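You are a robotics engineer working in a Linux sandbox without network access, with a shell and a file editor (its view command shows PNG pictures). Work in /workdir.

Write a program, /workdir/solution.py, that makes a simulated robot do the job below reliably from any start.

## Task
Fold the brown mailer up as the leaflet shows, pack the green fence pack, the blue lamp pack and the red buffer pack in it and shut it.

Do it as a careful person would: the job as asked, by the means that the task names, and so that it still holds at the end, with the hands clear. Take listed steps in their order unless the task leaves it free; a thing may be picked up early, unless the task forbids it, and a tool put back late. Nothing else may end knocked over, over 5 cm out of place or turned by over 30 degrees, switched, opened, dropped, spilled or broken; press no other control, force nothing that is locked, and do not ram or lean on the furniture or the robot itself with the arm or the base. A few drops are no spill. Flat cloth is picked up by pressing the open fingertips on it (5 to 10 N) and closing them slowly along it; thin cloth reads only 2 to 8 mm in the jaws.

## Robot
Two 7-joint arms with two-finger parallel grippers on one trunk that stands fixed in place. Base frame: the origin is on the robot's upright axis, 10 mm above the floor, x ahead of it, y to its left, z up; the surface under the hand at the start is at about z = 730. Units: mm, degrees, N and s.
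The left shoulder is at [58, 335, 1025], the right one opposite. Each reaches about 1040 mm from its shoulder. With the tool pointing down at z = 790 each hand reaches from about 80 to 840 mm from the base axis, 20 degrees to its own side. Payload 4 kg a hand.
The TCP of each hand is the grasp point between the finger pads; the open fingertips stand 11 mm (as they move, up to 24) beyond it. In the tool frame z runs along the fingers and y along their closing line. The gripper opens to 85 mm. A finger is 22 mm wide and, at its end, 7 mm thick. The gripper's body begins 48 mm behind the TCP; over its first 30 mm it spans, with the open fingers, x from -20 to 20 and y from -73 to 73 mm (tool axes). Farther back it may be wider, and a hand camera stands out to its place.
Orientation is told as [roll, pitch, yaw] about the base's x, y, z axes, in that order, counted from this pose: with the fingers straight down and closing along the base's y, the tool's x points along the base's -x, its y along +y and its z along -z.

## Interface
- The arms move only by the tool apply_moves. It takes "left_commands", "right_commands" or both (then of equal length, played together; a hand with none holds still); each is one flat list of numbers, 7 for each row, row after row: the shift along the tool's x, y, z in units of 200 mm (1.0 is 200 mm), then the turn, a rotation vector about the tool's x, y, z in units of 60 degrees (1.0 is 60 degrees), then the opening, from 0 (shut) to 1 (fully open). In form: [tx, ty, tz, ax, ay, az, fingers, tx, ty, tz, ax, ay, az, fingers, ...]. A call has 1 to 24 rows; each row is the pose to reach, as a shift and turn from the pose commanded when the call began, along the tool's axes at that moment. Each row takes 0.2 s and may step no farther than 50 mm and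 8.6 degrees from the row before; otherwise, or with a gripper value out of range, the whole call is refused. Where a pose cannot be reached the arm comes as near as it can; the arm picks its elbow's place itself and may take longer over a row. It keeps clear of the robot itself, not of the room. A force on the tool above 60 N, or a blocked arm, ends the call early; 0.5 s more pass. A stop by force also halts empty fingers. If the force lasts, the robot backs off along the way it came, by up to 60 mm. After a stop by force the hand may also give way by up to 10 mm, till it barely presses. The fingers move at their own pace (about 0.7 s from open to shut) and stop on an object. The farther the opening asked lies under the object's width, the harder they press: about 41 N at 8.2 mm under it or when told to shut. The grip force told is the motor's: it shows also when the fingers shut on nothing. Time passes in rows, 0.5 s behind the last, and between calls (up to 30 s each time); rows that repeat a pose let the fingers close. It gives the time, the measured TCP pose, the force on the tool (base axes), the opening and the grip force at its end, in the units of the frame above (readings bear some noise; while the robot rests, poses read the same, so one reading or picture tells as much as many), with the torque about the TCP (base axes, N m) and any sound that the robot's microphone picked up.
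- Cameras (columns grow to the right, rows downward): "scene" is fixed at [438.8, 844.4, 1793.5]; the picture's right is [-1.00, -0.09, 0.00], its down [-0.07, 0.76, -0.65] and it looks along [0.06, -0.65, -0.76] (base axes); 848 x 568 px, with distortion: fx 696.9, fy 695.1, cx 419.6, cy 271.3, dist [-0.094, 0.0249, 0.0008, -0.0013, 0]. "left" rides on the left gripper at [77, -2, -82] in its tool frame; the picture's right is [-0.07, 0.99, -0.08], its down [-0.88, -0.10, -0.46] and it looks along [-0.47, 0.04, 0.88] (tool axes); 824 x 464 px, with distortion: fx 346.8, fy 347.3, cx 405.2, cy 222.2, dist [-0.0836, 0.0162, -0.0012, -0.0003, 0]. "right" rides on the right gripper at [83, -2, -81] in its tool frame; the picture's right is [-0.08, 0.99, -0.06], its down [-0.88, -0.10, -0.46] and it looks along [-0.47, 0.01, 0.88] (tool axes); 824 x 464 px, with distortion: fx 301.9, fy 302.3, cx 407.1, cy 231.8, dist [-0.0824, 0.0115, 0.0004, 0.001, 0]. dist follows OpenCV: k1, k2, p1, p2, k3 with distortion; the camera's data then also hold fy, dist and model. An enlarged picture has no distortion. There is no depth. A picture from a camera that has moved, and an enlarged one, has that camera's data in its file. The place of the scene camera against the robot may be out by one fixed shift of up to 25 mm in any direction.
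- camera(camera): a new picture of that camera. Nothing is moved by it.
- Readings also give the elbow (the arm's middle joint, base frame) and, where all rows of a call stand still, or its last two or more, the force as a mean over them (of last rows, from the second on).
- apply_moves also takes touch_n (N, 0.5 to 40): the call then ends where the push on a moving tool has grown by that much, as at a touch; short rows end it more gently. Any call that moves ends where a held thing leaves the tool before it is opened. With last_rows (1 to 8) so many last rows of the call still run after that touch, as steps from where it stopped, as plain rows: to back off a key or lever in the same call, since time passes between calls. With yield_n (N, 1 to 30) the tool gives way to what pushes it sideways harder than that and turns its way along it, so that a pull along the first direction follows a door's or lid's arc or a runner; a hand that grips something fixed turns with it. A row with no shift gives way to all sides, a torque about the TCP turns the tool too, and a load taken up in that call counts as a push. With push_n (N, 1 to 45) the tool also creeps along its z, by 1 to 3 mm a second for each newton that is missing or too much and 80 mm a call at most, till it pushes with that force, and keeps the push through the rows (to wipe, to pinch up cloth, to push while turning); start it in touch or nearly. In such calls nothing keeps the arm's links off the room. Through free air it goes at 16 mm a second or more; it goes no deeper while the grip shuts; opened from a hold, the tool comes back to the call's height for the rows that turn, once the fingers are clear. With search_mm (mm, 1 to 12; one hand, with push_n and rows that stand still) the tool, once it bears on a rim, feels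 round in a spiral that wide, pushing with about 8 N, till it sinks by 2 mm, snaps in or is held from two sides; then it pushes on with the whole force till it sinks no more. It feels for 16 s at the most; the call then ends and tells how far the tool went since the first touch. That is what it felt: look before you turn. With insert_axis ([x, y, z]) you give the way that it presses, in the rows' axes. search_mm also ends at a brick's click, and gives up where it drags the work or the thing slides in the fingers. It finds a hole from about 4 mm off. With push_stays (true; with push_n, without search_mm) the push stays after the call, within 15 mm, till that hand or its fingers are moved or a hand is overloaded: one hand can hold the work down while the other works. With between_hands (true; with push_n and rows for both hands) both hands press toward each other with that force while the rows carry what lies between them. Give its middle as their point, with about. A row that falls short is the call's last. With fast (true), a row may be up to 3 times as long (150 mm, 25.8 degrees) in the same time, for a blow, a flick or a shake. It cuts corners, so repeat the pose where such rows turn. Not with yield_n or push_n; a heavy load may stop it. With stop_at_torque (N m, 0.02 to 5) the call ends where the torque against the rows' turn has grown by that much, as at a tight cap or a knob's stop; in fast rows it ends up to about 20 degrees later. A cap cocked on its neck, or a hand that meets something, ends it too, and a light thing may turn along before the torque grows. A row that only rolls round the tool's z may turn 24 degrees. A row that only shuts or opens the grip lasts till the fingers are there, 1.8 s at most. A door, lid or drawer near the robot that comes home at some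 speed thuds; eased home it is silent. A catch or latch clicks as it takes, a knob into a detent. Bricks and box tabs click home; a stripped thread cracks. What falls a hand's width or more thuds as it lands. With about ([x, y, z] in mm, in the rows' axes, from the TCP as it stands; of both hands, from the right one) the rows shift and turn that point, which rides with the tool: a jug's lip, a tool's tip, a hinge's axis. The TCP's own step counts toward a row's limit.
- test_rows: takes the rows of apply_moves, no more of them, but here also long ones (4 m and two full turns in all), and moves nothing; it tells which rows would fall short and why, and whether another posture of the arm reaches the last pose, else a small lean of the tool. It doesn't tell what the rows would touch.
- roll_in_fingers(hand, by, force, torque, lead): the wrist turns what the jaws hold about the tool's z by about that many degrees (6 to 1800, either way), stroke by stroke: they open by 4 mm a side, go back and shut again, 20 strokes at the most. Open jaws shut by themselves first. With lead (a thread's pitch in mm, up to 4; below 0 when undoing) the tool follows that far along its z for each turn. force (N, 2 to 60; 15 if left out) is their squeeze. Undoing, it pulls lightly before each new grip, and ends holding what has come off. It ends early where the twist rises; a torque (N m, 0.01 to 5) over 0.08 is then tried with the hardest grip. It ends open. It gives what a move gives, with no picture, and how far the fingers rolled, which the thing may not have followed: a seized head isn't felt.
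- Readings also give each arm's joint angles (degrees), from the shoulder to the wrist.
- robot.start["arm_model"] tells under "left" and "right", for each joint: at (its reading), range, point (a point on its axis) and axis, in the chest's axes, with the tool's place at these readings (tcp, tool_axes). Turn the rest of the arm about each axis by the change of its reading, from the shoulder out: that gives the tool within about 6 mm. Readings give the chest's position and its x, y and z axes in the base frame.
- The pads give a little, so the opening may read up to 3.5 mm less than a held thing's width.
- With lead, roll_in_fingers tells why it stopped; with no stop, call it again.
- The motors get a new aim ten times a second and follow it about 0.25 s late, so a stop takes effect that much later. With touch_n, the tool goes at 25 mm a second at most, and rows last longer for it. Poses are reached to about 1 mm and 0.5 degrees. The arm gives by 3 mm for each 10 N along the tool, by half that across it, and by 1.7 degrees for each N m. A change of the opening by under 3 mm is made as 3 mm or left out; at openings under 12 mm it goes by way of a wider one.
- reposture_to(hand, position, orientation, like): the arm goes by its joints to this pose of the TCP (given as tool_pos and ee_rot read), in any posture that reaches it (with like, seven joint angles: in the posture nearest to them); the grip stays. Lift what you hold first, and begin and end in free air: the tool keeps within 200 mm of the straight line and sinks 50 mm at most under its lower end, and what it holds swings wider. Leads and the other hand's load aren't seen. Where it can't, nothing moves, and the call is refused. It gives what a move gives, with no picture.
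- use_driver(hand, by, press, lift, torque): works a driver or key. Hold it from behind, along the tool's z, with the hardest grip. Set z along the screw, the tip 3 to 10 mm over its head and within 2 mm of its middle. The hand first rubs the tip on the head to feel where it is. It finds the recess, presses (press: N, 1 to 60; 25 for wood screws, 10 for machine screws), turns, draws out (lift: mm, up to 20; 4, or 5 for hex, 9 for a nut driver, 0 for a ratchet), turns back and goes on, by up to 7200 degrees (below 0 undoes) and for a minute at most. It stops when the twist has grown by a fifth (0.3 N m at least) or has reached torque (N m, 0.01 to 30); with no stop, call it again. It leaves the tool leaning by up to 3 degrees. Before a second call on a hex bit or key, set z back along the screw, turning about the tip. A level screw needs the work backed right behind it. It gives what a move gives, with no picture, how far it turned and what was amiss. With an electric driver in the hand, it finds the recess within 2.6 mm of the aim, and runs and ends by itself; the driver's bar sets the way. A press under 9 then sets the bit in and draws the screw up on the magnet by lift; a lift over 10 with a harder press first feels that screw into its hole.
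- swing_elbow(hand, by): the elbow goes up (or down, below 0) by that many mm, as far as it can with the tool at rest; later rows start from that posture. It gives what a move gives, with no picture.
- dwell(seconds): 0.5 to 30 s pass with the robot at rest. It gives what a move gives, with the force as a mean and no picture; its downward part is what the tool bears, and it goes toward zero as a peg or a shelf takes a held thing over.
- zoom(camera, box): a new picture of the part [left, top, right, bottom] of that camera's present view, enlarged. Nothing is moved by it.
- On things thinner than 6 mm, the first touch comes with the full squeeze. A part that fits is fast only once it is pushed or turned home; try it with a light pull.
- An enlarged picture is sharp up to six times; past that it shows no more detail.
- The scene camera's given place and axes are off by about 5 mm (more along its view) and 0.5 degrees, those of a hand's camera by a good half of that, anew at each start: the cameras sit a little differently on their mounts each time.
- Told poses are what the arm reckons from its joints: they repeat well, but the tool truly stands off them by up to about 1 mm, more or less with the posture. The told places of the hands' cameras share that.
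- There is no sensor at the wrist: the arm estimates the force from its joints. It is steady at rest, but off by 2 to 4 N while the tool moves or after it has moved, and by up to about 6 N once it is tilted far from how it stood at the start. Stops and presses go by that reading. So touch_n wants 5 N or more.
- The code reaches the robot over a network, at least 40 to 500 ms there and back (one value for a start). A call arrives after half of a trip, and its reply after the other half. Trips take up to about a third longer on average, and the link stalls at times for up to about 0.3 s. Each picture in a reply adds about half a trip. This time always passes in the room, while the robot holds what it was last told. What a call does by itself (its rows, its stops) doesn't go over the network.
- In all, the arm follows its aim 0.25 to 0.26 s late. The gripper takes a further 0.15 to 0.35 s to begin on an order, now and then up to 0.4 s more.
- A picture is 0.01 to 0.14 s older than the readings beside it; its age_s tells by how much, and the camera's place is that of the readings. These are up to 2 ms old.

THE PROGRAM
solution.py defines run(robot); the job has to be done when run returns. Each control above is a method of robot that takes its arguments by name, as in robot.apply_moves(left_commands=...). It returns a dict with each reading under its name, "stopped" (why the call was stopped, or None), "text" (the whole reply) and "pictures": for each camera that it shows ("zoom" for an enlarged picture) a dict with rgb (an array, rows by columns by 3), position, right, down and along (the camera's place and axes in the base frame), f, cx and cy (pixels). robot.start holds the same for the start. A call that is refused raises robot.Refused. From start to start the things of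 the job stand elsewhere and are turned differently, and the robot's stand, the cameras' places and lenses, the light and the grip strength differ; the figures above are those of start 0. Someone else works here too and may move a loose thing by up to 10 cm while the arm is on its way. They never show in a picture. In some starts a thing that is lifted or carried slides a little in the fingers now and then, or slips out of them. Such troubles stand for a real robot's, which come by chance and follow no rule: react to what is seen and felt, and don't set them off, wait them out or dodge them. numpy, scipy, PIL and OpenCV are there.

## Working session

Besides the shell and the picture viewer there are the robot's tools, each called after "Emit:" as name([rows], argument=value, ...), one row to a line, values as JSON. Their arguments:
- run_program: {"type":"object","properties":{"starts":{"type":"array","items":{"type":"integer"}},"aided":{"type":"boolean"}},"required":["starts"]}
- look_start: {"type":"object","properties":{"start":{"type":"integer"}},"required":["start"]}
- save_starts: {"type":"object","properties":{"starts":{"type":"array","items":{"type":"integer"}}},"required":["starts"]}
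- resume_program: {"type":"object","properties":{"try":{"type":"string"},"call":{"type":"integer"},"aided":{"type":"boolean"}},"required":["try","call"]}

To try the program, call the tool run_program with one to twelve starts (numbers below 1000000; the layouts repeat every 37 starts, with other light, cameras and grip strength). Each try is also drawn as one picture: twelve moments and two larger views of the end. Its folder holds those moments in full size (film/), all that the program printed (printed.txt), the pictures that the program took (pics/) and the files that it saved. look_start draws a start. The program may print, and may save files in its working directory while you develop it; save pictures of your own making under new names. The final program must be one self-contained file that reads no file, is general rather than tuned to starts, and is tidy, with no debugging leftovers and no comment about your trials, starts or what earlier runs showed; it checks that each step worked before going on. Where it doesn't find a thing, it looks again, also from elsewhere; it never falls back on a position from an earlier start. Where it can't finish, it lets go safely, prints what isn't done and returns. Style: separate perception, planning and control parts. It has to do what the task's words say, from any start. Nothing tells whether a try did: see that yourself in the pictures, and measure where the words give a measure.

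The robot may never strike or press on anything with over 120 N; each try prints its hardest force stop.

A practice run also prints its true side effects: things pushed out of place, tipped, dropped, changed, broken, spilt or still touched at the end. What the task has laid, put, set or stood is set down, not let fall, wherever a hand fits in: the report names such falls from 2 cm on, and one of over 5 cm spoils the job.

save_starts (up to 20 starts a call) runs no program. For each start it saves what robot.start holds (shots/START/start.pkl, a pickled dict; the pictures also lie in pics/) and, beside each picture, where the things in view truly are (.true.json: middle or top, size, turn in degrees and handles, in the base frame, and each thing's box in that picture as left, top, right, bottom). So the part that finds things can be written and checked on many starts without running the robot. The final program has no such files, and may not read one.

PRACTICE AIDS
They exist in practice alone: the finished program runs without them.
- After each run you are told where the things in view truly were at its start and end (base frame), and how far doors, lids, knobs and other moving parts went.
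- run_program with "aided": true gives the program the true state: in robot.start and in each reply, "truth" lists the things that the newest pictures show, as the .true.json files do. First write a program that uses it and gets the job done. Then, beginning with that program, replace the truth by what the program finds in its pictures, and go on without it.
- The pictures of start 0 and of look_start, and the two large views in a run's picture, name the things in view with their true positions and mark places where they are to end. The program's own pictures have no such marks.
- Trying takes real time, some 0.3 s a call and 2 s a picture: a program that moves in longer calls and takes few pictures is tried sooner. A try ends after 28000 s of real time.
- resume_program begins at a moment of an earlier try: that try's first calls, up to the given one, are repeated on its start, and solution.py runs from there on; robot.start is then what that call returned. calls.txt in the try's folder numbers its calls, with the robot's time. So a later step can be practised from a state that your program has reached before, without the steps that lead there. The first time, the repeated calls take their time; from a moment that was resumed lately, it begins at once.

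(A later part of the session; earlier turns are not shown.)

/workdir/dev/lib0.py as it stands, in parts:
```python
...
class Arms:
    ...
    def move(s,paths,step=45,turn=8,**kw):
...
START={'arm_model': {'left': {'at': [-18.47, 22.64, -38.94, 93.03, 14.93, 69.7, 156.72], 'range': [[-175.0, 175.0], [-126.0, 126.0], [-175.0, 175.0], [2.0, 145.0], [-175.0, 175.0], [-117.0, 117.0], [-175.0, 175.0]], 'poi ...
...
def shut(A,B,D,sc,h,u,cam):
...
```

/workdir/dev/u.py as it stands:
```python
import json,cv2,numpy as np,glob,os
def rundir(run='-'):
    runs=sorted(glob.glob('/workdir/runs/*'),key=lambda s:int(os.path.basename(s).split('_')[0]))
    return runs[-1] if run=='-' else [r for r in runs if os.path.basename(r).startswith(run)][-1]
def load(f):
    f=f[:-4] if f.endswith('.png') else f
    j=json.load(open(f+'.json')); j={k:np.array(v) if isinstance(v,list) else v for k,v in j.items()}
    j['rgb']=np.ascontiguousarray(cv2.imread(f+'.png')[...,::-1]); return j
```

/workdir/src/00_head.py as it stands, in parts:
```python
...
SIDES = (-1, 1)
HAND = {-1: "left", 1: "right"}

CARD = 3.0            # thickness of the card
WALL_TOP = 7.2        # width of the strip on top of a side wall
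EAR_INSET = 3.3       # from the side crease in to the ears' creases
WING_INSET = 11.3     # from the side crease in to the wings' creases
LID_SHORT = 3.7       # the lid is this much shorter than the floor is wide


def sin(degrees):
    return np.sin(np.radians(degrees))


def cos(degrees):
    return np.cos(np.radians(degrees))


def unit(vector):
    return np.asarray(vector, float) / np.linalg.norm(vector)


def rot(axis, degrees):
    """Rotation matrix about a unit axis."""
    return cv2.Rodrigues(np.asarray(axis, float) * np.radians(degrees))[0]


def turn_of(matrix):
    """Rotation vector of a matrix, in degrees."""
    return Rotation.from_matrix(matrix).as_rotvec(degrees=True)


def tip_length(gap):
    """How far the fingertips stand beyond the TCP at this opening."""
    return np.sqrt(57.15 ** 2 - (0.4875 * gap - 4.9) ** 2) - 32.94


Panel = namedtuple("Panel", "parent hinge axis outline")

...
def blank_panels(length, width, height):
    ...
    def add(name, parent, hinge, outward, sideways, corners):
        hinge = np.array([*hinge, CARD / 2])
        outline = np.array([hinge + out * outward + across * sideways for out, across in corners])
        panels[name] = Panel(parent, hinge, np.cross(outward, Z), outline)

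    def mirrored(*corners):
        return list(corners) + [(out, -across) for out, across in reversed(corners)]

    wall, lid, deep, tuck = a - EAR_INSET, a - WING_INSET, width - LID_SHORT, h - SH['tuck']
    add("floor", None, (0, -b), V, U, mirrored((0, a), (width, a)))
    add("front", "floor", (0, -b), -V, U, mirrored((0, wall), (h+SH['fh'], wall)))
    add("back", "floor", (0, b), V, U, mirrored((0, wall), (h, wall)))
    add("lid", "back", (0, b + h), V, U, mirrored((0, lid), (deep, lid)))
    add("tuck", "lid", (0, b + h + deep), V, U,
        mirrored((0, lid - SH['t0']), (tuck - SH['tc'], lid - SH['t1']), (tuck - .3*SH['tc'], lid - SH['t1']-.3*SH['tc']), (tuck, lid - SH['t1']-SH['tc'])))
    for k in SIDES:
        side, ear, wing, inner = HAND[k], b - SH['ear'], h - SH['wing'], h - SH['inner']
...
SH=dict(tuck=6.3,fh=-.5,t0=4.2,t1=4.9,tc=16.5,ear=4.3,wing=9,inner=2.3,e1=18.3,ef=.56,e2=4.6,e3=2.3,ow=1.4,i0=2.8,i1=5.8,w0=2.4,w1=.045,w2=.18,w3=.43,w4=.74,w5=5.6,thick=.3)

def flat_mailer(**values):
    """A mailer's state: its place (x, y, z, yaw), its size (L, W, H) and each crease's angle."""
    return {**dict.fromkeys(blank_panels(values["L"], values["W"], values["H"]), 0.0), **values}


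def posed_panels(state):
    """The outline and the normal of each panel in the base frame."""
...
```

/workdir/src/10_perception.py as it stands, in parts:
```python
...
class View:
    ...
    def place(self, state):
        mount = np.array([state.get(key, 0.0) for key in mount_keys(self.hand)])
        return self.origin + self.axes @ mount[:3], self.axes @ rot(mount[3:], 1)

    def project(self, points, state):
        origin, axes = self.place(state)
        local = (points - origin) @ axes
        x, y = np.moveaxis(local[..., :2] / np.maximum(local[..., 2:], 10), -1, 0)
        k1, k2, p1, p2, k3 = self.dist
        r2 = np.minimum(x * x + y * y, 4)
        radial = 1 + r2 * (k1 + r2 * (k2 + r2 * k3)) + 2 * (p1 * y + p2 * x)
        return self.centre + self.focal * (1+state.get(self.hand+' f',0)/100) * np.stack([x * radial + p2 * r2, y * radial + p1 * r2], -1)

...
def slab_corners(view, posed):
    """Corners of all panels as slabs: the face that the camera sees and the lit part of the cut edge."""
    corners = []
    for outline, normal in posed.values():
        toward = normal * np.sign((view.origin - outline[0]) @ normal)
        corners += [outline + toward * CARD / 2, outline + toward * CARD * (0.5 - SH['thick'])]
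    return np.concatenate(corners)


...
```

View /workdir/tmp/a.png

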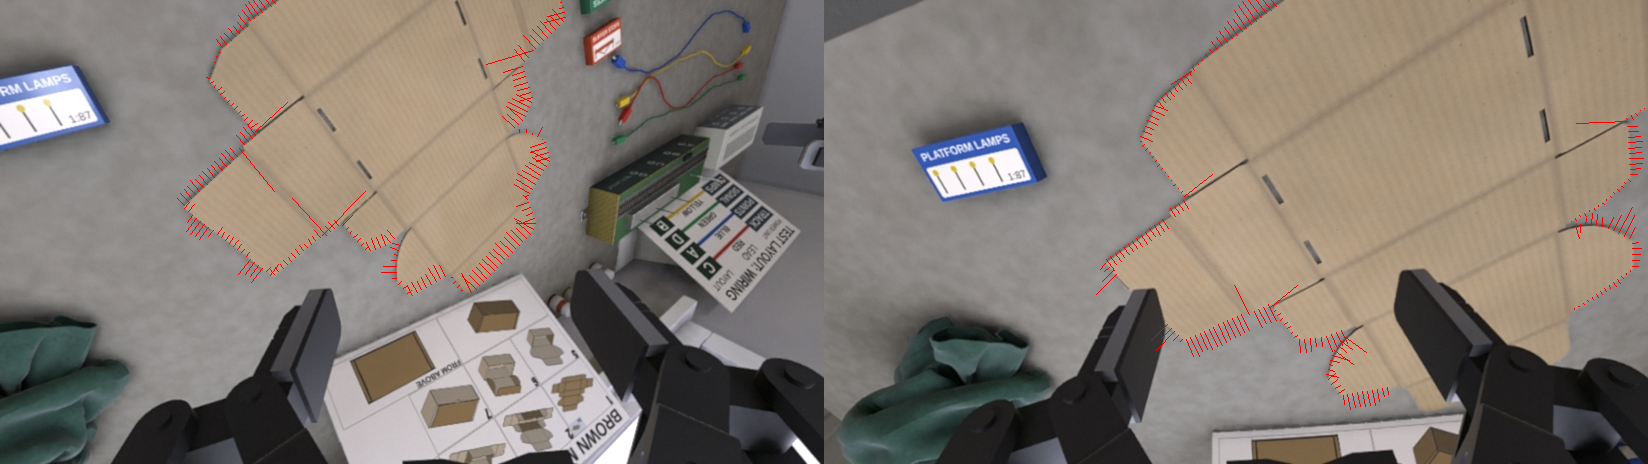

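```bash
cd /workdir; python3 - <<'E'
import re
s=open('src/00_head.py').read()
a=s.index('    wall, lid, deep, tuck ='); b=s.index('def flat_mailer')
s=s[:a]+'''    wall, lid, deep = a - EAR_INSET, a - WING_INSET, width - LID_SHORT
    tuck, ear, wing = h - TUCK_SHORT, b - EAR_SHORT, h - 9
    add("floor", None, (0, -b), V, U, mirrored((0, a), (width, a)))
    add("front", "floor", (0, -b), -V, U, mirrored((0, wall), (h - 0.5, wall)))
    add("back", "floor", (0, b), V, U, mirrored((0, wall), (h, wall)))
    add("lid", "back", (0, b + h), V, U, mirrored((0, lid), (deep, lid)))
    add("tuck", "lid", (0, b + h + deep), V, U,
        mirrored((0, lid - 4.2), (tuck - 16.5, lid - 4.9), (tuck - 5, lid - 9.9), (tuck, lid - 21.4)))
    for k, side in HAND.items():
        for name, s in WALLS.items():
            add(f"{side} {name} ear", name, (k * wall, s * b), k * U, s * V,
                [(0, 2), (ear, 2), (ear, h - 18.3), (0.56 * ear, h - 4.6), (0, h - 2.3)])
        add(f"{side} outer", "floor", (k * a, 0), k * U, V, mirrored((0, b + 1.4), (h, b + 1.4)))
        add(f"{side} top", f"{side} outer", (k * (a + h), 0), k * U, V, mirrored((0, b + 1.4), (WALL_TOP, b + 1.4)))
        add(f"{side} inner", f"{side} top", (k * (a + h + WALL_TOP), 0), k * U, V,
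            mirrored((0, b - 2.8), (h - 2.3, b - 5.8)))
        add(f"{side} wing", "lid", (k * lid, b + h), k * U, V,
            [(0, 2.4), (0.3 * wing, 0.045 * width), (0.65 * wing, 0.18 * width), (wing, 0.43 * width),
             (wing, 0.74 * width), (0, deep - 5.6)])
    return panels


'''+s[b:]
s=s.replace('''HAND = {-1: "left", 1: "right"}
''','''HAND = {-1: "left", 1: "right"}
WALLS = {"front": -1, "back": 1}
OPEN = 85.0           # full opening of the jaws
''').replace('''floor is wide
''','''floor is wide
TUCK_SHORT = 6.3      # the tuck flap is this much shorter than the walls are high
EAR_SHORT = 4.3       # an ear ends this far from the middle of its side
''').replace('''Panel = namedtuple(''','''# A hand's TCP, its axes, its opening and the force that its fingertips are to exert there.
Pose = namedtuple("Pose", "p R gap push", defaults=(np.zeros(3),))
Panel = namedtuple(''')
open('src/00_head.py','w').write(s)
s=open('src/10_perception.py').read()
s=s.replace("(0.5 - SH['thick'])","0.2").replace(" * (1+state.get(self.hand+' f',0)/100)","")
open('src/10_perception.py','w').write(s)
E
cat > src/20_planning.py <<'E'
# ======================================================================================
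# Planning
# ======================================================================================

# One stretch of a plan: the poses that each hand goes through at the same time, the longest step of
# a row, the seconds to wait afterwards and, as (side, least, most), the opening a hand must then read.
Move = namedtuple("Move", "paths pace wait holds", defaults=(45, 0, None))

CREASE_SETS = 10      # seconds for which a fold is held, so that it springs back less


def facing(camera, fingers=-Z):
    """Tool axes with the fingers along one direction and the hand camera toward another."""
    z = unit(fingers)
    x = unit(camera - z * (camera @ z))
    return np.stack([x, np.cross(z, x), z], 1)


def inward(k, tilt):
    """A hand that points in from its own side, tilt off the vertical, with its jaws along v."""
    return rot(V, k * tilt) @ facing(-k * U)


def sweep(start, end, step):
    return np.linspace(start, end, int(np.ceil(abs(end - start) / step)) + 1)


class Site:
    """A frame fixed to the mailer, in which fingertip places are turned into poses."""

    def __init__(self, state, origin=None, axes=None):
        self.state, self.L, self.W, self.H = state, state["L"], state["W"], state["H"]
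        self.origin = np.array([state["x"], state["y"], state["z"]]) if origin is None else origin
        self.axes = rot(Z, state["yaw"]) if axes is None else axes

    def turned(self, turn, about, lift=0.0):
        return Site(self.state, self.world(about - turn @ about) + lift * Z, self.axes @ turn)

    def world(self, points):
        return self.origin + np.asarray(points, float) @ self.axes.T

    def local(self, points):
        return (points - self.origin) @ self.axes

    def pose(self, tip, turn, gap=0.0, push=np.zeros(3)):
        axes = self.axes @ turn
        return Pose(self.world(tip) - axes[:, 2] * tip_length(gap), axes, gap, self.axes @ push)

    def beside(self, k, turn, gap=0.0, v=-40):
        """A place outside the standing lid's reach, where a hand is free to turn."""
        return self.pose([k * (self.L / 2 + 125), v, 215], turn, gap)


def backed(pose, distance, gap=None):
    """The pose drawn back along its fingers, bearing on nothing."""
    return Pose(pose.p - distance * pose.R[:, 2], pose.R, pose.gap if gap is None else gap)


def raised(pose, height, gap=None):
    """The pose lifted, bearing on nothing."""
    return Pose(pose.p + height * Z, pose.R, pose.gap if gap is None else gap)


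def lookout(state, k, number=0):
    """A pose from which a hand sees the mailer.  Each step begins and ends at number 0."""
    camera, turn = [([k * 260, 10, 370], inward(k, 60)),
                    ([k * 230, -90, 400], rot(U, 15) @ inward(k, 50)),
                    ([k * 150, 130, 330], rot(U, 5) @ facing(V)),
                    ([k * 130, 40, 290], inward(k, 35))][number]
    axes = rot(Z, -90) @ turn
    return Pose(Site({**state, "yaw": -90}).world(camera) - axes @ [80, 0, -82], axes, OPEN)


def lid_side(state):
    """The side of the robot toward which the lid lies."""
    return 1 if cos(state["yaw"]) < 0 else -1


def press(k, pose):
    """Come down on a spot and bear on it with the pose's push."""
    return [Move({k: [raised(pose, 12)]}), Move({k: [raised(pose, 0), pose]}, pace=4)]


def let_up(k, pose):
    return [Move({k: [raised(pose, 0), raised(pose, 4)]}, pace=4), Move({k: [raised(pose, 25)]})]


def pinch(k, pose, gap, least, most):
    """Bring the open jaws down astride an upright piece of card and shut them on it."""
    return [Move({k: [backed(pose, 0, gap)]}, pace=20), Move({k: [raised(pose, 0)]}, holds=(k, least, most))]


def let_go(k, pose, gap, distance):
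    return [Move({k: [raised(pose, 0)]}, pace=4), Move({k: [raised(pose, 0, gap)]}),
            Move({k: [backed(pose, distance, gap)]}, pace=25)]


def flap_hold(m, k):
    """Both fingertips on a flat side wall, with the hand leaning out of the lid's way."""
    return m.pose([k * (m.L / 2 + m.H - 10), 0, CARD + 11 * sin(50)], inward(k, 50), OPEN, -25 * Z)


def front_grip(m, k, u=0.0):
    angle, radius = m.state["front"], m.H - 38
    return m.pose([u, -m.W / 2 - radius * cos(angle), 1.5 + radius * sin(angle)], rot(U, 90 - angle) @ inward(k, 0))


def take_front(m, k, u=0.0):
    grip = front_grip(m, k, u)
    return [Move({k: [m.beside(k, inward(k, 20), 40, -90), backed(grip, 70, 40)]})] + pinch(k, grip, 40, 1.5, 5)


def leave_front(m, k, u=0.0):
    return let_go(k, front_grip(m, k, u), 40, 70) + [Move({k: [m.beside(k, inward(k, 20), 40, -90)]})]


def wall_grip(m, k):
    """The jaws astride a finished side wall, holding the tray down."""
    return m.pose([k * (m.L / 2 - 3.5), -25, m.H - 32], rot(U, 22) @ facing(-V), 0, -15 * Z)


def take_wall(m, k):
    grip = wall_grip(m, k)
    return ([Move({k: [m.beside(k, rot(U, 22) @ facing(-V), 30), backed(grip, 70, 30)]})]
            + pinch(k, grip, 30, 6, 14) + [Move({k: [grip]}, pace=4)])


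def leave_wall(m, k):
    return let_go(k, wall_grip(m, k), 30, 70) + [Move({k: [m.beside(k, rot(U, 22) @ facing(-V), 30)]})]


def floor_hold(m, k):
    """The hold on the back of the floor while the other hand works on the front wall."""
    return m.pose([k * 12, m.W / 2 - 20, 5.5], rot(U, -13) @ facing(V), OPEN, -38 * Z)


def plan_front_hold(m, k):
    hold = floor_hold(m, -k)
    ready = m.pose([k * 50, -m.W / 2 - m.H - 30, 70], inward(k, 0))
    return [Move({-k: [m.beside(-k, facing(V), OPEN, 40), raised(hold, 100)],
                  k: [m.beside(k, inward(k, 20), 0, -130), ready]})] + press(-k, hold)


def plan_meet_front_edge(m, k, u, down):
    """Slide the back of the shut fingers along the table until they bear on the front wall's cut edge."""
    def at(out, z=0, push=-down * Z):
        return m.pose([u, -m.W / 2 - m.H - 7 - out, z], inward(k, 0), 0, push)

    return [Move({k: [at(6, 8)]}), Move({k: [at(5), at(3), at(1), at(0, push=17 * V - down * Z)]}, pace=3)]


def plan_lift_front_edge(m, k, u, radius):
    """Carry the edge up by friction, pushing it toward its crease all the way."""
    def at(angle, out=0, push=(0, 0, 0)):
        tip = [u, -m.W / 2 - 6 - (radius + out) * cos(angle), (radius + out) * sin(angle)]
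        return m.pose(tip, inward(k, 0), 0, rot(U, -angle) @ push)

    up = [at(angle, push=(0, 17, 7 * min(1, angle / 19))) for angle in (0, 2, 5, 9, 14, *range(20, 91, 7))]
    return [Move({k: up}, wait=3), Move({k: [at(83), at(76, 2), at(72, 6), at(72, 20)]}, pace=8),
            Move({k: [at(40, 30)]})]


def plan_overfold_front(m, k):
    """Push the front wall far past upright, so that it springs back to about upright."""
    def at(angle, out=0):
        radius, drop = np.interp(angle, [60, 90], [m.H, m.H - 12]), np.interp(angle, [60, 90], [12, 0])
        clear = np.interp(angle, [90, 120], [14, 7]) + out
        return m.pose([k * 52, -m.W / 2 - radius * cos(angle) - clear, 2.5 + radius * sin(angle) - drop], inward(k, 0))

    hold = floor_hold(m, -k)
    return ([Move({k: [at(35, 12)] + [at(angle) for angle in sweep(35, 146, 10)]}, wait=CREASE_SETS),
             Move({k: [at(angle) for angle in sweep(135, 70, 13)] + [raised(at(70, 10), 40)]})]
            + let_up(-k, hold)
            + [Move({k: [m.beside(k, inward(k, 20), 0, -130)], -k: [raised(hold, 110), m.beside(-k, facing(V), OPEN, 40)]})])


def behind_lid(m, k, angle, radius=None, u=None, tilt=50, lean=None):
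    """The shut fingers behind the back wall's plane; by default just inside the tuck flap's side edge."""
    radius = m.H + m.W + 11 - 0.2 * angle if radius is None else radius
    u = m.L / 2 - 35 - 0.1 * angle if u is None else u
    lean = np.interp(angle, [15, 60], [22, 0]) if lean is None else lean
    tip = [k * u, m.W / 2 - 1.5 + radius * cos(angle) + 12 * sin(angle), max(13, 1.5 + radius * sin(angle) - 12 * cos(angle))]
    return m.pose(tip, rot(U, lean) @ rot(V, k * tilt) @ facing(V))


def to_lid(m, k, angle):
    outside = behind_lid(m, k, angle, u=m.L / 2 + 10)
    return [m.beside(k, rot(V, k * 50) @ facing(V), 0, 120), raised(behind_lid(m, k, angle, u=m.L / 2 + 50), 70), outside]


def plan_raise_back(m, k, goal):
    """Tilt the blank by its front wall, lay its tuck flap on the other hand and let that hand lift the lid."""
    tilted = goal.turned(rot(V, -k * 12), -k * U * (m.L / 2 + 2 * m.H))
    held = (-k, 1.5, 5)
    hold = goal.pose([0, -m.W / 2 + 47, 6], rot(U, 15) @ facing(V), OPEN, -30 * Z)
    above = goal.pose([0, -25, m.H + 25], rot(U, 15) @ facing(V), OPEN)
    return (take_front(m, -k)
            + [Move({-k: [raised(front_grip(m, -k), 2), raised(front_grip(goal, -k), 2), front_grip(tilted, -k)]}, 10, holds=held),
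               Move({k: to_lid(goal, k, 0)}, holds=held), Move({k: [behind_lid(goal, k, 0)]}, pace=15, holds=held),
               Move({-k: [front_grip(goal, -k)]}, pace=10)]
            + let_go(-k, front_grip(goal, -k), 40, 60) + [Move({-k: [above]})] + press(-k, hold)
            + [Move({k: [behind_lid(goal, k, angle) for angle in sweep(5, 78, 5)]}, wait=3),
               Move({k: [behind_lid(goal, k, angle) for angle in sweep(68, 18, 10)] + to_lid(goal, k, 18)[::-1]})]
            + let_up(-k, hold) + [Move({-k: [above, goal.beside(-k, facing(V), OPEN)]})])


def plan_overfold_back(m, k):
    """Lift the lid past upright, slide down behind the back wall and push that far over."""
    hold, start, low = flap_hold(m, -k), min(m.state["back"] - 18, 50), m.H - 7
    way = ([behind_lid(m, k, angle) for angle in sweep(start, 100, 10)]
           + [behind_lid(m, k, 103, low + 120, 50, 45, -15), behind_lid(m, k, 106, low + 70, 40, 30, -15),
              behind_lid(m, k, 110, low, 20, 15, -12)])
    over = [behind_lid(m, k, angle, low, 20, 15, -5) for angle in (120, 130, 139, 147)]
    back = over[-2::-1] + way[:-5:-1] + [behind_lid(m, k, angle) for angle in (90, 80, 70)]
    return (press(-k, hold) + [Move({k: to_lid(m, k, start) + way + over}, wait=CREASE_SETS),
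                               Move({k: back + [behind_lid(m, k, 70, u=m.L / 2 + 125)]})]
            + let_up(-k, hold))


def plan_slide(m, k, goal):
    """Slide the mailer over the table by its front wall."""
    return (take_front(m, k)
            + [Move({k: [raised(front_grip(Site(state), k), 2) for state in slide_states(m.state, goal.state)]},
                    pace=10, holds=(k, 1.5, 5))]
            + leave_front(goal, k))


def slide_states(state, goal):
    return [{**state, **{key: state[key] + share * (goal[key] - state[key]) for key in ("x", "y", "yaw")}}
            for share in np.linspace(0, 1, 13)]


def plan_ears(m, k):
    """Start each ear of a side with the shut fingers, then drive the open jaws between both as a wedge."""
    hold, turn, z = flap_hold(m, -k), inward(k, 58), 18
    roots = {s: s * (m.W / 2 + 25 / np.tan(np.radians(m.state[wall]))) for wall, s in WALLS.items()}
    crease, outside = m.L / 2 - EAR_INSET, m.L / 2 + m.W / 2 + 12
    plan = press(-k, hold)
    for wall, s in WALLS.items():
        if m.state[f"{HAND[k]} {wall} ear"] < 45:
            tips = [[k * (crease + 40 * cos(angle) + 12 * sin(angle)), roots[s] + s * (12 * cos(angle) - 40 * sin(angle)), z]
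                    for angle in sweep(-12, 118, 13)]
            tips = [[k * outside, tips[0][1], z]] + tips + [[k * outside, tips[-1][1], z]]
            plan += [Move({k: [m.pose(tips[0], turn)]}), Move({k: [m.pose(tip, turn) for tip in tips]}, pace=20)]
    middle, half = (roots[1] + roots[-1]) / 2, (roots[1] - roots[-1]) / 2
    radius = m.W / 2 - EAR_SHORT - 11
    gap = 2 * (half - 14.2 - radius * sin(152))
    wedge = [m.pose([k * u, middle, z], turn, width) for u, width in
             ((outside, gap + 12), (crease + 8, gap + 12), (crease - 5, gap), (crease + radius * cos(152), gap))]
    return (plan + [Move({k: wedge[:1] * 3}), Move({k: wedge[1:]}, pace=8, wait=CREASE_SETS),
                    Move({k: [wedge[0]._replace(gap=gap)]}, pace=15)] + let_up(-k, hold))


def under_side(m, k, angle, v, turn, out=0):
    radius = 2 * m.H - 14
    return m.pose([k * (m.L / 2 + radius * cos(angle) + 9 * sin(angle) + out), v, 1.5 + radius * sin(angle) - 9 * cos(angle)], turn)


def plan_raise_side(m, k):
    """Tilt the mailer by its front wall, so that the other hand gets under a side wall and lifts it."""
    u, held = -k * 35, (-k, 1.5, 5)
    far_flap_flat = m.state[f"{HAND[-k]} outer"] < 10
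    tilted = m.turned(rot(V, -k * 8), -k * U * m.L / 2, 12 if far_flap_flat else 6)

    def at(angle, out=0):
        return under_side(m, k, angle, -m.W / 2 + 28, inward(k, 58), out)

    return (take_front(m, -k, u)
            + [Move({-k: [front_grip(tilted, -k, u)]}, pace=8, holds=held), Move({k: [raised(at(15, 55), 50), at(15, 50)]}, holds=held),
               Move({k: [at(14)]}, pace=20, holds=held), Move({-k: [front_grip(m, -k, u)]}, pace=8),
               Move({k: [at(angle) for angle in sweep(20, 85, 8)]}, wait=2),
               Move({k: [at(angle) for angle in sweep(75, 35, 13)] + [at(35, 70)]})]
            + leave_front(m, -k, u))


def ears_grip(m, k):
    """The jaws on the ends of both ears of a side, which stand higher the more their walls lean out."""
    length = m.W / 2 - EAR_SHORT
    ends = [s * (m.W / 2 - length * sin(m.state[wall]) + 10 * cos(m.state[wall])) for wall, s in WALLS.items()]
    rise = length * cos(min(m.state["front"], m.state["back"], 90)) + 2
    grip = m.pose([k * (m.L / 2 - EAR_INSET), np.mean(ends), max(8, m.H - 68) + rise], rot(U, 6) @ facing(-V))
    return grip, raised(grip, -rise)._replace(push=-28 * Z)


def plan_lock_side(m, k):
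    """Stand a side wall up, roll its inner half over the ears and squeeze it till its tabs are in the floor."""
    side, turn, v, edge = HAND[k], rot(U, 5) @ facing(-V), -10, m.L / 2 - 4

    def roll(angle, site=m):
        axes = rot(V, k * np.interp(angle, [0, 60], [15, 0]))
        finger = np.array([k * (edge - 47 * sin(angle) + 7 * cos(angle)), v, m.H + 47 * cos(angle) + 5 * sin(angle)])
        return site.pose(finger + axes @ U * k * 31.5, axes @ turn, 56)

    def lift(angle, out=0):
        return under_side(m, k, angle, v, rot(V, k * np.interp(angle, [40, 90], [50, 15])) @ turn, out)

    start = m.state[f"{side} outer"] - 15
    if m.state[f"{side} top"] + m.state[f"{side} inner"] < 45:
        stand, rolled = [lift(start, 50)] + [lift(angle) for angle in sweep(start, 90, 10)], 0
    else:
        stand = [roll(110, m.turned(rot(V, k * (90 - angle)), k * U * m.L / 2)) for angle in sweep(start + 5, 90, 8)]
        stand, rolled = [backed(stand[0], 50)] + stand, 110

    if m.state[f"{HAND[-k]} outer"] > 80:
        take, erect, leave = take_wall(m, -k), [], leave_wall(m, -k)
    else:
        grip, dragged = ears_grip(m, -k)
        way = [raised(m.beside(-k, facing(-V), 24), 20), backed(grip, 150, 24), backed(grip, m.H, 24)]
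        take, erect = [Move({-k: way})] + pinch(-k, grip, 24, 1.5, 5), [Move({-k: [dragged]}, pace=3)]
        leave = let_go(-k, dragged, 24, m.H) + [Move({-k: way[1::-1]})]

    squeeze = [m.pose([k * (m.L / 2 - max(gap / 2, 4)), v, m.H - 47], turn, gap) for gap in (40, 30, 20, 12, 0, 0, 0, 0)]
    top = m.pose([k * edge, 0, m.H + CARD], turn, 0, -28 * Z)
    return (take + [Move({k: [raised(m.beside(k, rot(V, k * 40) @ turn), 20)] + stand}, wait=3)] + erect
            + [Move({k: [roll(angle) for angle in sweep(rolled, 135, 15)]}, wait=6),
               Move({k: squeeze}, wait=2, holds=(k, 6, 13))]
            + let_go(k, squeeze[-1], 22, 62) + [Move({k: [raised(top, 12)] * 3})] + press(k, top) + let_up(k, top)
            + [Move({k: [m.beside(k, turn)]})] + leave)


def lid_site(m):
    """The mailer's frame leant over so that the open lid stands upright in it."""
    back = m.turned(rot(U, m.state["back"] - 90), V * m.W / 2)
    return back.turned(rot(U, m.state["lid"]), V * m.W / 2 + Z * m.H)


def plan_tuck(m, k):
    """Take the tuck flap from the side and roll it over; it is left springy, so that it holds the lid shut."""
    lid = lid_site(m)
    crease = np.array([k * (m.L / 2 - 38), m.W / 2, m.H + m.W - LID_SHORT + 1.5])

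    def at(angle):
        along = rot(U, angle) @ Z
        return lid.pose(crease + along * (m.H - 35), facing(along, -k * U))

    start = m.state["tuck"]
    return (take_wall(m, -k) + [Move({k: [backed(at(start), 110, 50)]})] + pinch(k, at(start), 50, 1.5, 5)
            + [Move({k: [at(angle) for angle in sweep(start, 105, 7)]}, wait=5),
               Move({k: [at(angle) for angle in sweep(105, 60, 7.5)]})]
            + let_go(k, at(60), 40, 140) + leave_wall(m, -k))


def plan_wing(m, k):
    """Roll a wing in with one finger and squeeze it against the lid, with the other finger behind that."""
    lid, turn, radius, z = lid_site(m), inward(k, 80), m.H - 22, m.H + 0.53 * m.W
    crease, face = m.L / 2 - WING_INSET, m.W / 2 + 1.5

    def at(angle, out=0, behind=0):
        gap = np.interp(angle, [90, 135], [radius + 17, 0.71 * radius + 8])
        finger = face - radius * sin(angle) + 7 * cos(angle) + behind
        return lid.pose([k * (crease + radius * cos(angle) + 5 * sin(angle) + out), finger + gap / 2 + 3.5, z], turn, gap)

    start = np.clip(m.state[f"{HAND[k]} wing"] - 10, 0, 80)
    behind, gap = 22 * max(0, 1 - start / 45), radius * sin(23) + 3.1
    squeeze = lid.pose([k * (crease - radius * cos(23)), face + 1.5 - gap / 2, z], turn, gap)
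    return (take_wall(m, -k)
            + [Move({k: [at(start, 70, behind), at(start, 0, behind)] + [at(angle) for angle in sweep(start, 135, 15)]}),
               Move({k: [squeeze] * 3}, wait=CREASE_SETS),
               Move({k: [at(angle) for angle in (135, 135, 120, 105, 90)] + [at(90, 110)]})]
            + leave_wall(m, -k))


def plan_shut(m, k):
    """With the jaws astride lid and tuck flap, bend the flap in, lead it behind the front wall and press the lid down."""
    hinge, deep = np.array([0, m.W / 2 + 1, m.H + 1.5]), m.W - LID_SHORT

    def astride(lid, tuck, lean, slack=0):
        up, back, jaws = rot(U, lid) @ Z, rot(U, lid) @ V, rot(U, lean) @ V
        front = hinge + deep * up + rot(U, lid + tuck) @ [0, 1.5, m.H - 32]
        gap = (1.5 + (hinge - front) @ back) / (jaws @ back) + slack
        return m.pose(front + jaws * gap / 2, rot(U, lean) @ inward(k, 0), gap), (front + jaws * gap - hinge) @ up

    entry = next(lid for lid in range(30, 90) if deep * cos(lid) + (m.H - TUCK_SHORT) * cos(lid + 114) < -11)
    stages = [(2, 85, 0, 10), (15, 95, 0, 8), (30, 102, 5, 2), (45, 112, 12), (entry - 8, 114, 15), (entry, 113, 15)]
    reach = astride(*stages[-1])[1]

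    def on_lid(lid, force=0):
        return m.pose(hinge + rot(U, lid) @ [0, 1.5, reach] - V * 40, inward(k, 0), 80, -force * Z)

    first = astride(m.state["back"] + m.state["lid"] - 90, m.state["tuck"], 0, 14)[0]
    over = [m.pose([k * (m.L / 2 + 90), 40, m.H + m.W + 85], inward(k, 20), first.gap), raised(first, 65)]
    turn = rot(V, -k * 50) @ facing(-V)
    hold = m.pose(np.array([-k * (m.L / 2 - 2), 10, m.H + CARD]) - rot(V, -k * 50) @ U * k * 15, turn, 30, -25 * Z)
    return ([Move({-k: [m.beside(-k, turn, 30), backed(raised(hold, 12), 40)]})] + press(-k, hold)
            + [Move({k: over + [raised(first, 15)]})]
            + [Move({k: [astride(*stage)[0]]}, pace=8) for stage in stages]
            + [Move({k: [on_lid(entry + 3)] * 3}, pace=6),
               Move({k: [on_lid(lid) for lid in sweep(entry + 6, 90, 5)] + [on_lid(90, 12)]}, pace=5, wait=CREASE_SETS),
               Move({k: [raised(on_lid(90), 50), m.beside(k, inward(k, 30), 80)]})]
            + let_up(-k, hold) + [Move({-k: [m.beside(-k, turn, 30)]})])


class ArmModel:
    """One arm's kinematics: which posture suits a path, and how far the arm gives under a push."""

    def __init__(self, start, k):
        model, chest = start["arm_model"][HAND[k]], np.array(start["chest axes"]).T
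        self.k, self.zero, self.limits = k, np.array(model["at"], float), np.array(model["range"], float)
        self.points = np.array(model["point"]) @ chest.T + start["chest position"]
        self.axes = np.array([unit(axis) for axis in model["axis"]]) @ chest.T
        self.tool = Pose(chest @ model["tcp"] + start["chest position"], chest @ np.array(model["tool_axes"]).T, 0)

    def forward(self, joints):
        """The tool's pose and each joint's point and axis."""
        turn, shift, points, axes = np.eye(3), np.zeros(3), [], []
        for point, axis, change in zip(self.points, self.axes, joints - self.zero):
            points.append(turn @ point + shift)
            axes.append(turn @ axis)
            turn = turn @ rot(axis, change)
            shift = points[-1] - turn @ point
        return Pose(turn @ self.tool.p + shift, turn @ self.tool.R, 0), np.array(points), np.array(axes)

    def solve(self, joints, pose, rounds, free=np.ones(7)):
        """The joints that reach the pose by the least motion, what is left to go (mm) and the elbow's place."""
        for _ in range(rounds):
            tool, points, axes = self.forward(joints)
            error = np.r_[(pose.p - tool.p) / 1000, np.radians(turn_of(pose.R @ tool.R.T))]
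            slopes = np.c_[np.cross(axes, tool.p - points) / 1000, axes].T * free
            step = np.degrees(slopes.T @ np.linalg.solve(slopes @ slopes.T + 1e-4 * np.eye(6), error))
            joints = joints + step * min(1, 20 / (np.abs(step).max() + 1e-9))
        return joints, 1000 * np.linalg.norm(error[:3]), points[3]

    def margin(self, joints, rows):
        """The least room, in about degrees, that joints and elbow keep while the arm follows the rows."""
        least = 25.0
        for pose in rows:
            joints, miss, elbow = self.solve(joints, pose, 3)
            least = min(least, *(joints - self.limits[:, 0]), *(self.limits[:, 1] - joints), 26 - 10 * miss,
                        (-self.k * elbow[1] - 80) / 5, (elbow[2] - 950) / 8)
        return least

    def best_posture(self, poses):
        """The joints to start these poses with, and their margin."""
        rows, options = fill_rows({0: poses[0]}, {0: poses}, 60, 15)[0], []
        for swing in (-50, -30, -70, -10, -90):
            seed = np.array([0.6 * swing, 50, swing, 85, 0, 70, 86], float)
            joints = self.solve(seed, poses[0], 20, free=np.arange(7) != 2)[0]
            options.append((joints, self.margin(joints, rows)))
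            if options[-1][1] >= 20:
                break
        return max(options, key=lambda option: option[1])


def fill_rows(current, paths, pace, turn):
    """Evenly spaced poses, equally many for each hand, from the current poses through the paths."""
    rows = {k: [] for k in paths}
    for index in range(max(map(len, paths.values()))):
        goal = {k: path[min(index, len(path) - 1)] for k, path in paths.items()}
        turns = {k: turn_of(current[k].R.T @ goal[k].R) for k in paths}
        count = max(1, *(int(np.ceil(max(np.linalg.norm(goal[k].p - current[k].p) / pace, np.linalg.norm(turns[k]) / turn)))
                         for k in paths))
        for k in paths:
            rows[k] += [Pose(current[k].p + share * (goal[k].p - current[k].p), current[k].R @ rot(turns[k], share), goal[k].gap)
                        for share in np.arange(1, count + 1) / count]
        current = goal
    return rows


def poses_of(plan, k):
    return [pose for move in plan for pose in move.paths.get(k, [])]


E
cat > dev/chk.py <<'E'
"""offline reach and clearance check of all plans"""
import sys; sys.path.insert(0,'/workdir/dev')
from p import *
from lib0 import START
ARM={k:ArmModel(START,k) for k in SIDES}
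def boxes(g):
    t=tip_length(g); w=61+g*13/85; B=[]
    for s in SIDES:
        for x,y0,y1,z0,z1 in ((11,g/2,g/2+7,0,6.5),(11,g/2,g/2+12.5,6.5,40),(14,g/2+4,g/2+31.5,46,60),(17,g/2+4,(g/2+31.5+w)/2,60,76)):
            B.append((-x,x,min(s*y0,s*y1),max(s*y0,s*y1),t-z1,t-z0))
    B+=[(-19.5,19.5,-w,w,-85,-58),(-19.5,19.5,-40,40,-100,-48),(-34,34,-34,34,-150,-90),(-42,42,-42,42,-320,-150),(-52,-29,-20,20,-119,-83),(65,97,-22,22,-114,-82),(30,70,-15,15,-150,-105)]
    return np.array(B)
def cloud(g):
    P=[]
    for b in boxes(g):
        a=[np.linspace(b[i],b[i+1],max(2,int((b[i+1]-b[i])/9)+2)) for i in (0,2,4)]; G=np.stack(np.meshgrid(*a,indexing='ij'),-1); m=np.ones(G.shape[:3],bool); m[1:-1,1:-1,1:-1]=False; P.append(G[m])
    return np.concatenate(P)
cloud=lru_cache(None)(cloud)
def dist(pose,P,skip=0):
    q=(P-pose.p)@pose.R; B=boxes(pose.gap); B=B[B[:,5]<tip_length(pose.gap)-skip+.1]; d=np.maximum(B[:,0::2,None]-q.T,q.T-B[:,1::2,None]); return (np.linalg.norm(np.maximum(d,0),axis=1)+np.minimum(d.max(1),0)).min()
def pts(pose): return cloud(round(pose.gap))@pose.R.T+pose.p
def card(state):
    P=[]
    for o,n in posed_panels(state).values():
        c=o.mean(0)
        for f in (1,.8,.6,.3):
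            for a,b in zip(o,np.roll(o,1,0)): P.append(c+f*(np.linspace(a,b,int(np.linalg.norm(a-b)*f/7)+2)-c))
    return np.concatenate(P)
def steps(s,norm):
    k=lid_side(s); m=Site(s)
    yield 'front',s,plan_front_hold(m,-k)+plan_meet_front_edge(m,-k,-k*30,3)+plan_lift_front_edge(m,-k,-k*30,m.H)+plan_overfold_front(m,-k),(s:={**s,'front':83})
    g={**s,'x':min(s['x'],max(540,s['x']-55))}
    yield 'braise',s,plan_raise_back(Site(s),k,Site(g)),(s:={**g,'back':38})
    yield 'bover',s,plan_overfold_back(Site(s),k),(s:={**s,'back':82})
    g={**s,'yaw':float(np.clip(s['yaw'],-90-norm,-90+norm))}
    yield 'slide',s,plan_slide(Site(s),-k,Site(g)),(s:=g)
    for k in SIDES: yield 'ears',s,plan_ears(Site(s),k),(s:={**s,HAND[k]+' front ear':88,HAND[k]+' back ear':88})
    for k in SIDES: yield 'sraise',s,plan_raise_side(Site(s),k),(s:={**s,HAND[k]+' outer':44})
    for k in SIDES: yield 'lock',s,plan_lock_side(Site(s),k),(s:={**s,HAND[k]+' outer':90,HAND[k]+' top':90,HAND[k]+' inner':90,'front':90,'back':88})
    yield 'tuck',s,plan_tuck(Site(s),-1),(s:={**s,'tuck':62})
    for k in SIDES: yield 'wing',s,plan_wing(Site(s),k),(s:={**s,HAND[k]+' wing':92})
    yield 'shut',s,plan_shut(Site(s),1),(s:={**s,'lid':90})
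def reach(x,y,yaw,D=(212,130,74),norm=15):
    o=f'{x} {y} {yaw}:'
    for n,s,plan,e in steps(flat_mailer(x=x,y=y,z=740,yaw=yaw,L=D[0],W=D[1],H=D[2]),norm):
        for k in SIDES:
            q,mg=ARM[k].best_posture([lookout(s,k)]+poses_of(plan,k)+[lookout(e,k)])
            if mg<12: o+=f' {n}{"LR"[k>0]}({mg:.0f}@{q[2]:.0f})'
    print(o)
def clear(x,y,yaw,D,norm=15):
    print(x,y,yaw,D)
    for n,s,plan,e in steps(flat_mailer(x=x,y=y,z=740,yaw=yaw,L=D[0],W=D[1],H=D[2]),norm):
        cur={k:lookout(s,k) for k in SIDES}; plan=plan+[Move({k:[lookout(e,k)] for k in SIDES})]; C0,C1=card(s),card(e); o=''; hh=(99,0); low=99
        idx={k:[i for i,mv in enumerate(plan) if k in mv.paths] for k in SIDES}
        for i,mv in enumerate(plan):
            rows=fill_rows(cur,mv.paths,15,8); worst={}
            for j in range(len(next(iter(rows.values())))):
                cur={**cur,**{k:rows[k][j] for k in rows}}; hh=min(hh,(dist(cur[1],pts(cur[-1])),i))
                for k in rows:
                    c=cloud(round(cur[k].gap)); low=min(low,pts(cur[k])[c[:,2]<-25,2].min()-740)
                    for C,on in ((C0,i in idx[k][:1]),(C1,i in idx[k][-2:])):
                        if on: worst[k]=min(worst.get(k,(99,0)),(dist(cur[k],C,0 if i==idx[k][-1] else 40),j))
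            o+=''.join(f' m{i}{"LR"[k>0]}:{d:.0f}@{j}/{len(rows[k])}' for k,(d,j) in worst.items() if d<12)
        if o or hh[0]<20 or low<22: print('  ',n,f'hands {hh[0]:.0f}@m{hh[1]} low {low:.0f}',o)
if __name__=='__main__':
    if 'r' in sys.argv[1]:
        for c in ((480,0,-90),(547,126,-149),(591,-9,-62),(382,-165,-80),(568,118,-67),(518,-63,-53),(590,0,-90),(380,150,-120),(380,-100,-130),(400,100,-55),(580,-150,-125)): reach(*c)
    if 'c' in sys.argv[1]:
        for c in ((480,0,-90,(196,121,81)),(480,0,-149,(228,136,81)),(480,0,-60,(196,136,66))): clear(*c)
E
time python3 dev/chk.py rc
```

```text
480 0 -90: lockL(9@-70) lockR(9@-70) tuckL(-10@-70)
547 126 -149: frontL(-266@-30) frontR(-18@-90) braiseL(-436@-30) braiseR(-6@-90) boverL(-984@-50) boverR(-8@-70) slideL(-366@-30) earsL(8@-30) earsR(10@-70) lockL(-10@-90) tuckL(-18@-90) wingL(-668@-10) wingR(6@-50) shutL(2@-90) shutR(-320@-30)
591 -9 -62: lockR(1@-90) tuckL(-7@-70) wingR(-350@-70)
382 -165 -80: frontL(2@-90) frontR(-5@-90) braiseR(-119@-90) boverL(3@-10) slideR(6@-90) earsL(-10@-90) earsL(6@-70) sraiseL(-7@-70) sraiseR(2@-90) sraiseL(-63@-50) lockL(-8@-70) lockL(10@-90) lockR(-4@-90) tuckL(-21@-70) tuckR(-5@-90) wingL(2@-90) wingR(-5@-90) wingL(10@-90) shutL(2@-70) shutR(6@-30)
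568 118 -67: lockR(3@-70) tuckL(-8@-70) wingR(-197@-90) shutR(-441@-70)
518 -63 -53: boverL(11@-90) earsL(6@-70) lockL(11@-70) lockR(0@-90) tuckL(-4@-70) wingL(10@-50) wingR(-276@-90)
590 0 -90: frontL(1@-50) lockL(10@-70) lockR(10@-70) tuckL(-10@-70)
380 150 -120: frontL(-2@-90) frontR(-18@-90) braiseL(-80@-70) braiseR(-1@-90) boverR(-2@-30) slideL(6@-90) earsR(-1@-70) earsR(-16@-90) sraiseR(-30@-70) sraiseL(5@-90) sraiseR(-16@-70) lockL(-4@-90) lockL(-3@-90) lockR(-18@-70) tuckL(-14@-70) tuckR(9@-90) wingR(9@-90) wingL(-3@-90) wingR(3@-90) shutL(0@-70) shutR(-10@-90)
380 -100 -130: frontR(-3@-90) braiseL(7@-90) braiseR(4@-50) boverR(-38@-30) earsR(7@-90) earsR(-3@-90) sraiseR(7@-90) sraiseR(1@-90) lockL(3@-90) lockR(12@-90) lockR(-4@-90) tuckL(-17@-90) tuckR(-1@-10) wingR(-1@-10) shutL(9@-90) shutR(7@-90)
400 100 -55: braiseL(11@-50) braiseR(8@-90) boverL(-8@-10) earsL(-1@-90) earsL(10@-90) sraiseL(3@-90) sraiseL(-16@-90) lockL(-3@-90) lockL(-25@-10) lockR(2@-90) tuckL(-10@-70) wingL(-25@-10) shutL(9@-90)
580 -150 -125: boverL(-59@-70) lockL(5@-70) lockR(10@-70) tuckL(-11@-90) wingL(-195@-70)
480 0 -90 (196, 121, 81)
   front hands 6@m8 low 42 
   braise hands 74@m13 low 10  m14L:-9@17/41
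   bover hands 99@m0 low 29  m2L:-6@33/74 m3L:-31@4/37
   ears hands 99@m0 low 27  m8L:5@0/8
   ears hands 99@m0 low 27  m8R:5@0/8
   wing hands 99@m0 low 93  m4L:-19@31/34 m6L:7@0/13
   wing hands 99@m0 low 93  m4R:-19@31/34 m6R:7@0/13
480 0 -149 (228, 136, 81)
   front hands 10@m8 low 42 
   braise hands 99@m0 low 10  m14R:-7@17/42
   bover hands 99@m0 low 29  m2R:-4@39/80 m3R:-32@4/37 m6L:-2@2/20
   ears hands 99@m0 low 25  m8L:-1@0/9
   ears hands 99@m0 low 25  m8R:-1@0/9
   wing hands 99@m0 low 93  m4L:-19@35/37 m6L:7@0/13
   wing hands 99@m0 low 93  m4R:-19@29/31 m6R:7@0/13
480 0 -60 (196, 136, 66)
   front hands 13@m8 low 42 
   braise hands 85@m13 low 10  m14L:-4@14/41
   bover hands 99@m0 low 29  m2L:-4@38/76 m3L:-32@3/36
   ears hands 99@m0 low 25  m8L:0@0/9
   ears hands 99@m0 low 25  m8R:0@0/9
   wing hands 99@m0 low 78  m4L:-16@25/26
   wing hands 99@m0 low 78  m4R:-16@30/31
real	0m49.782s
user	0m45.509s
sys	0m4.402s
```

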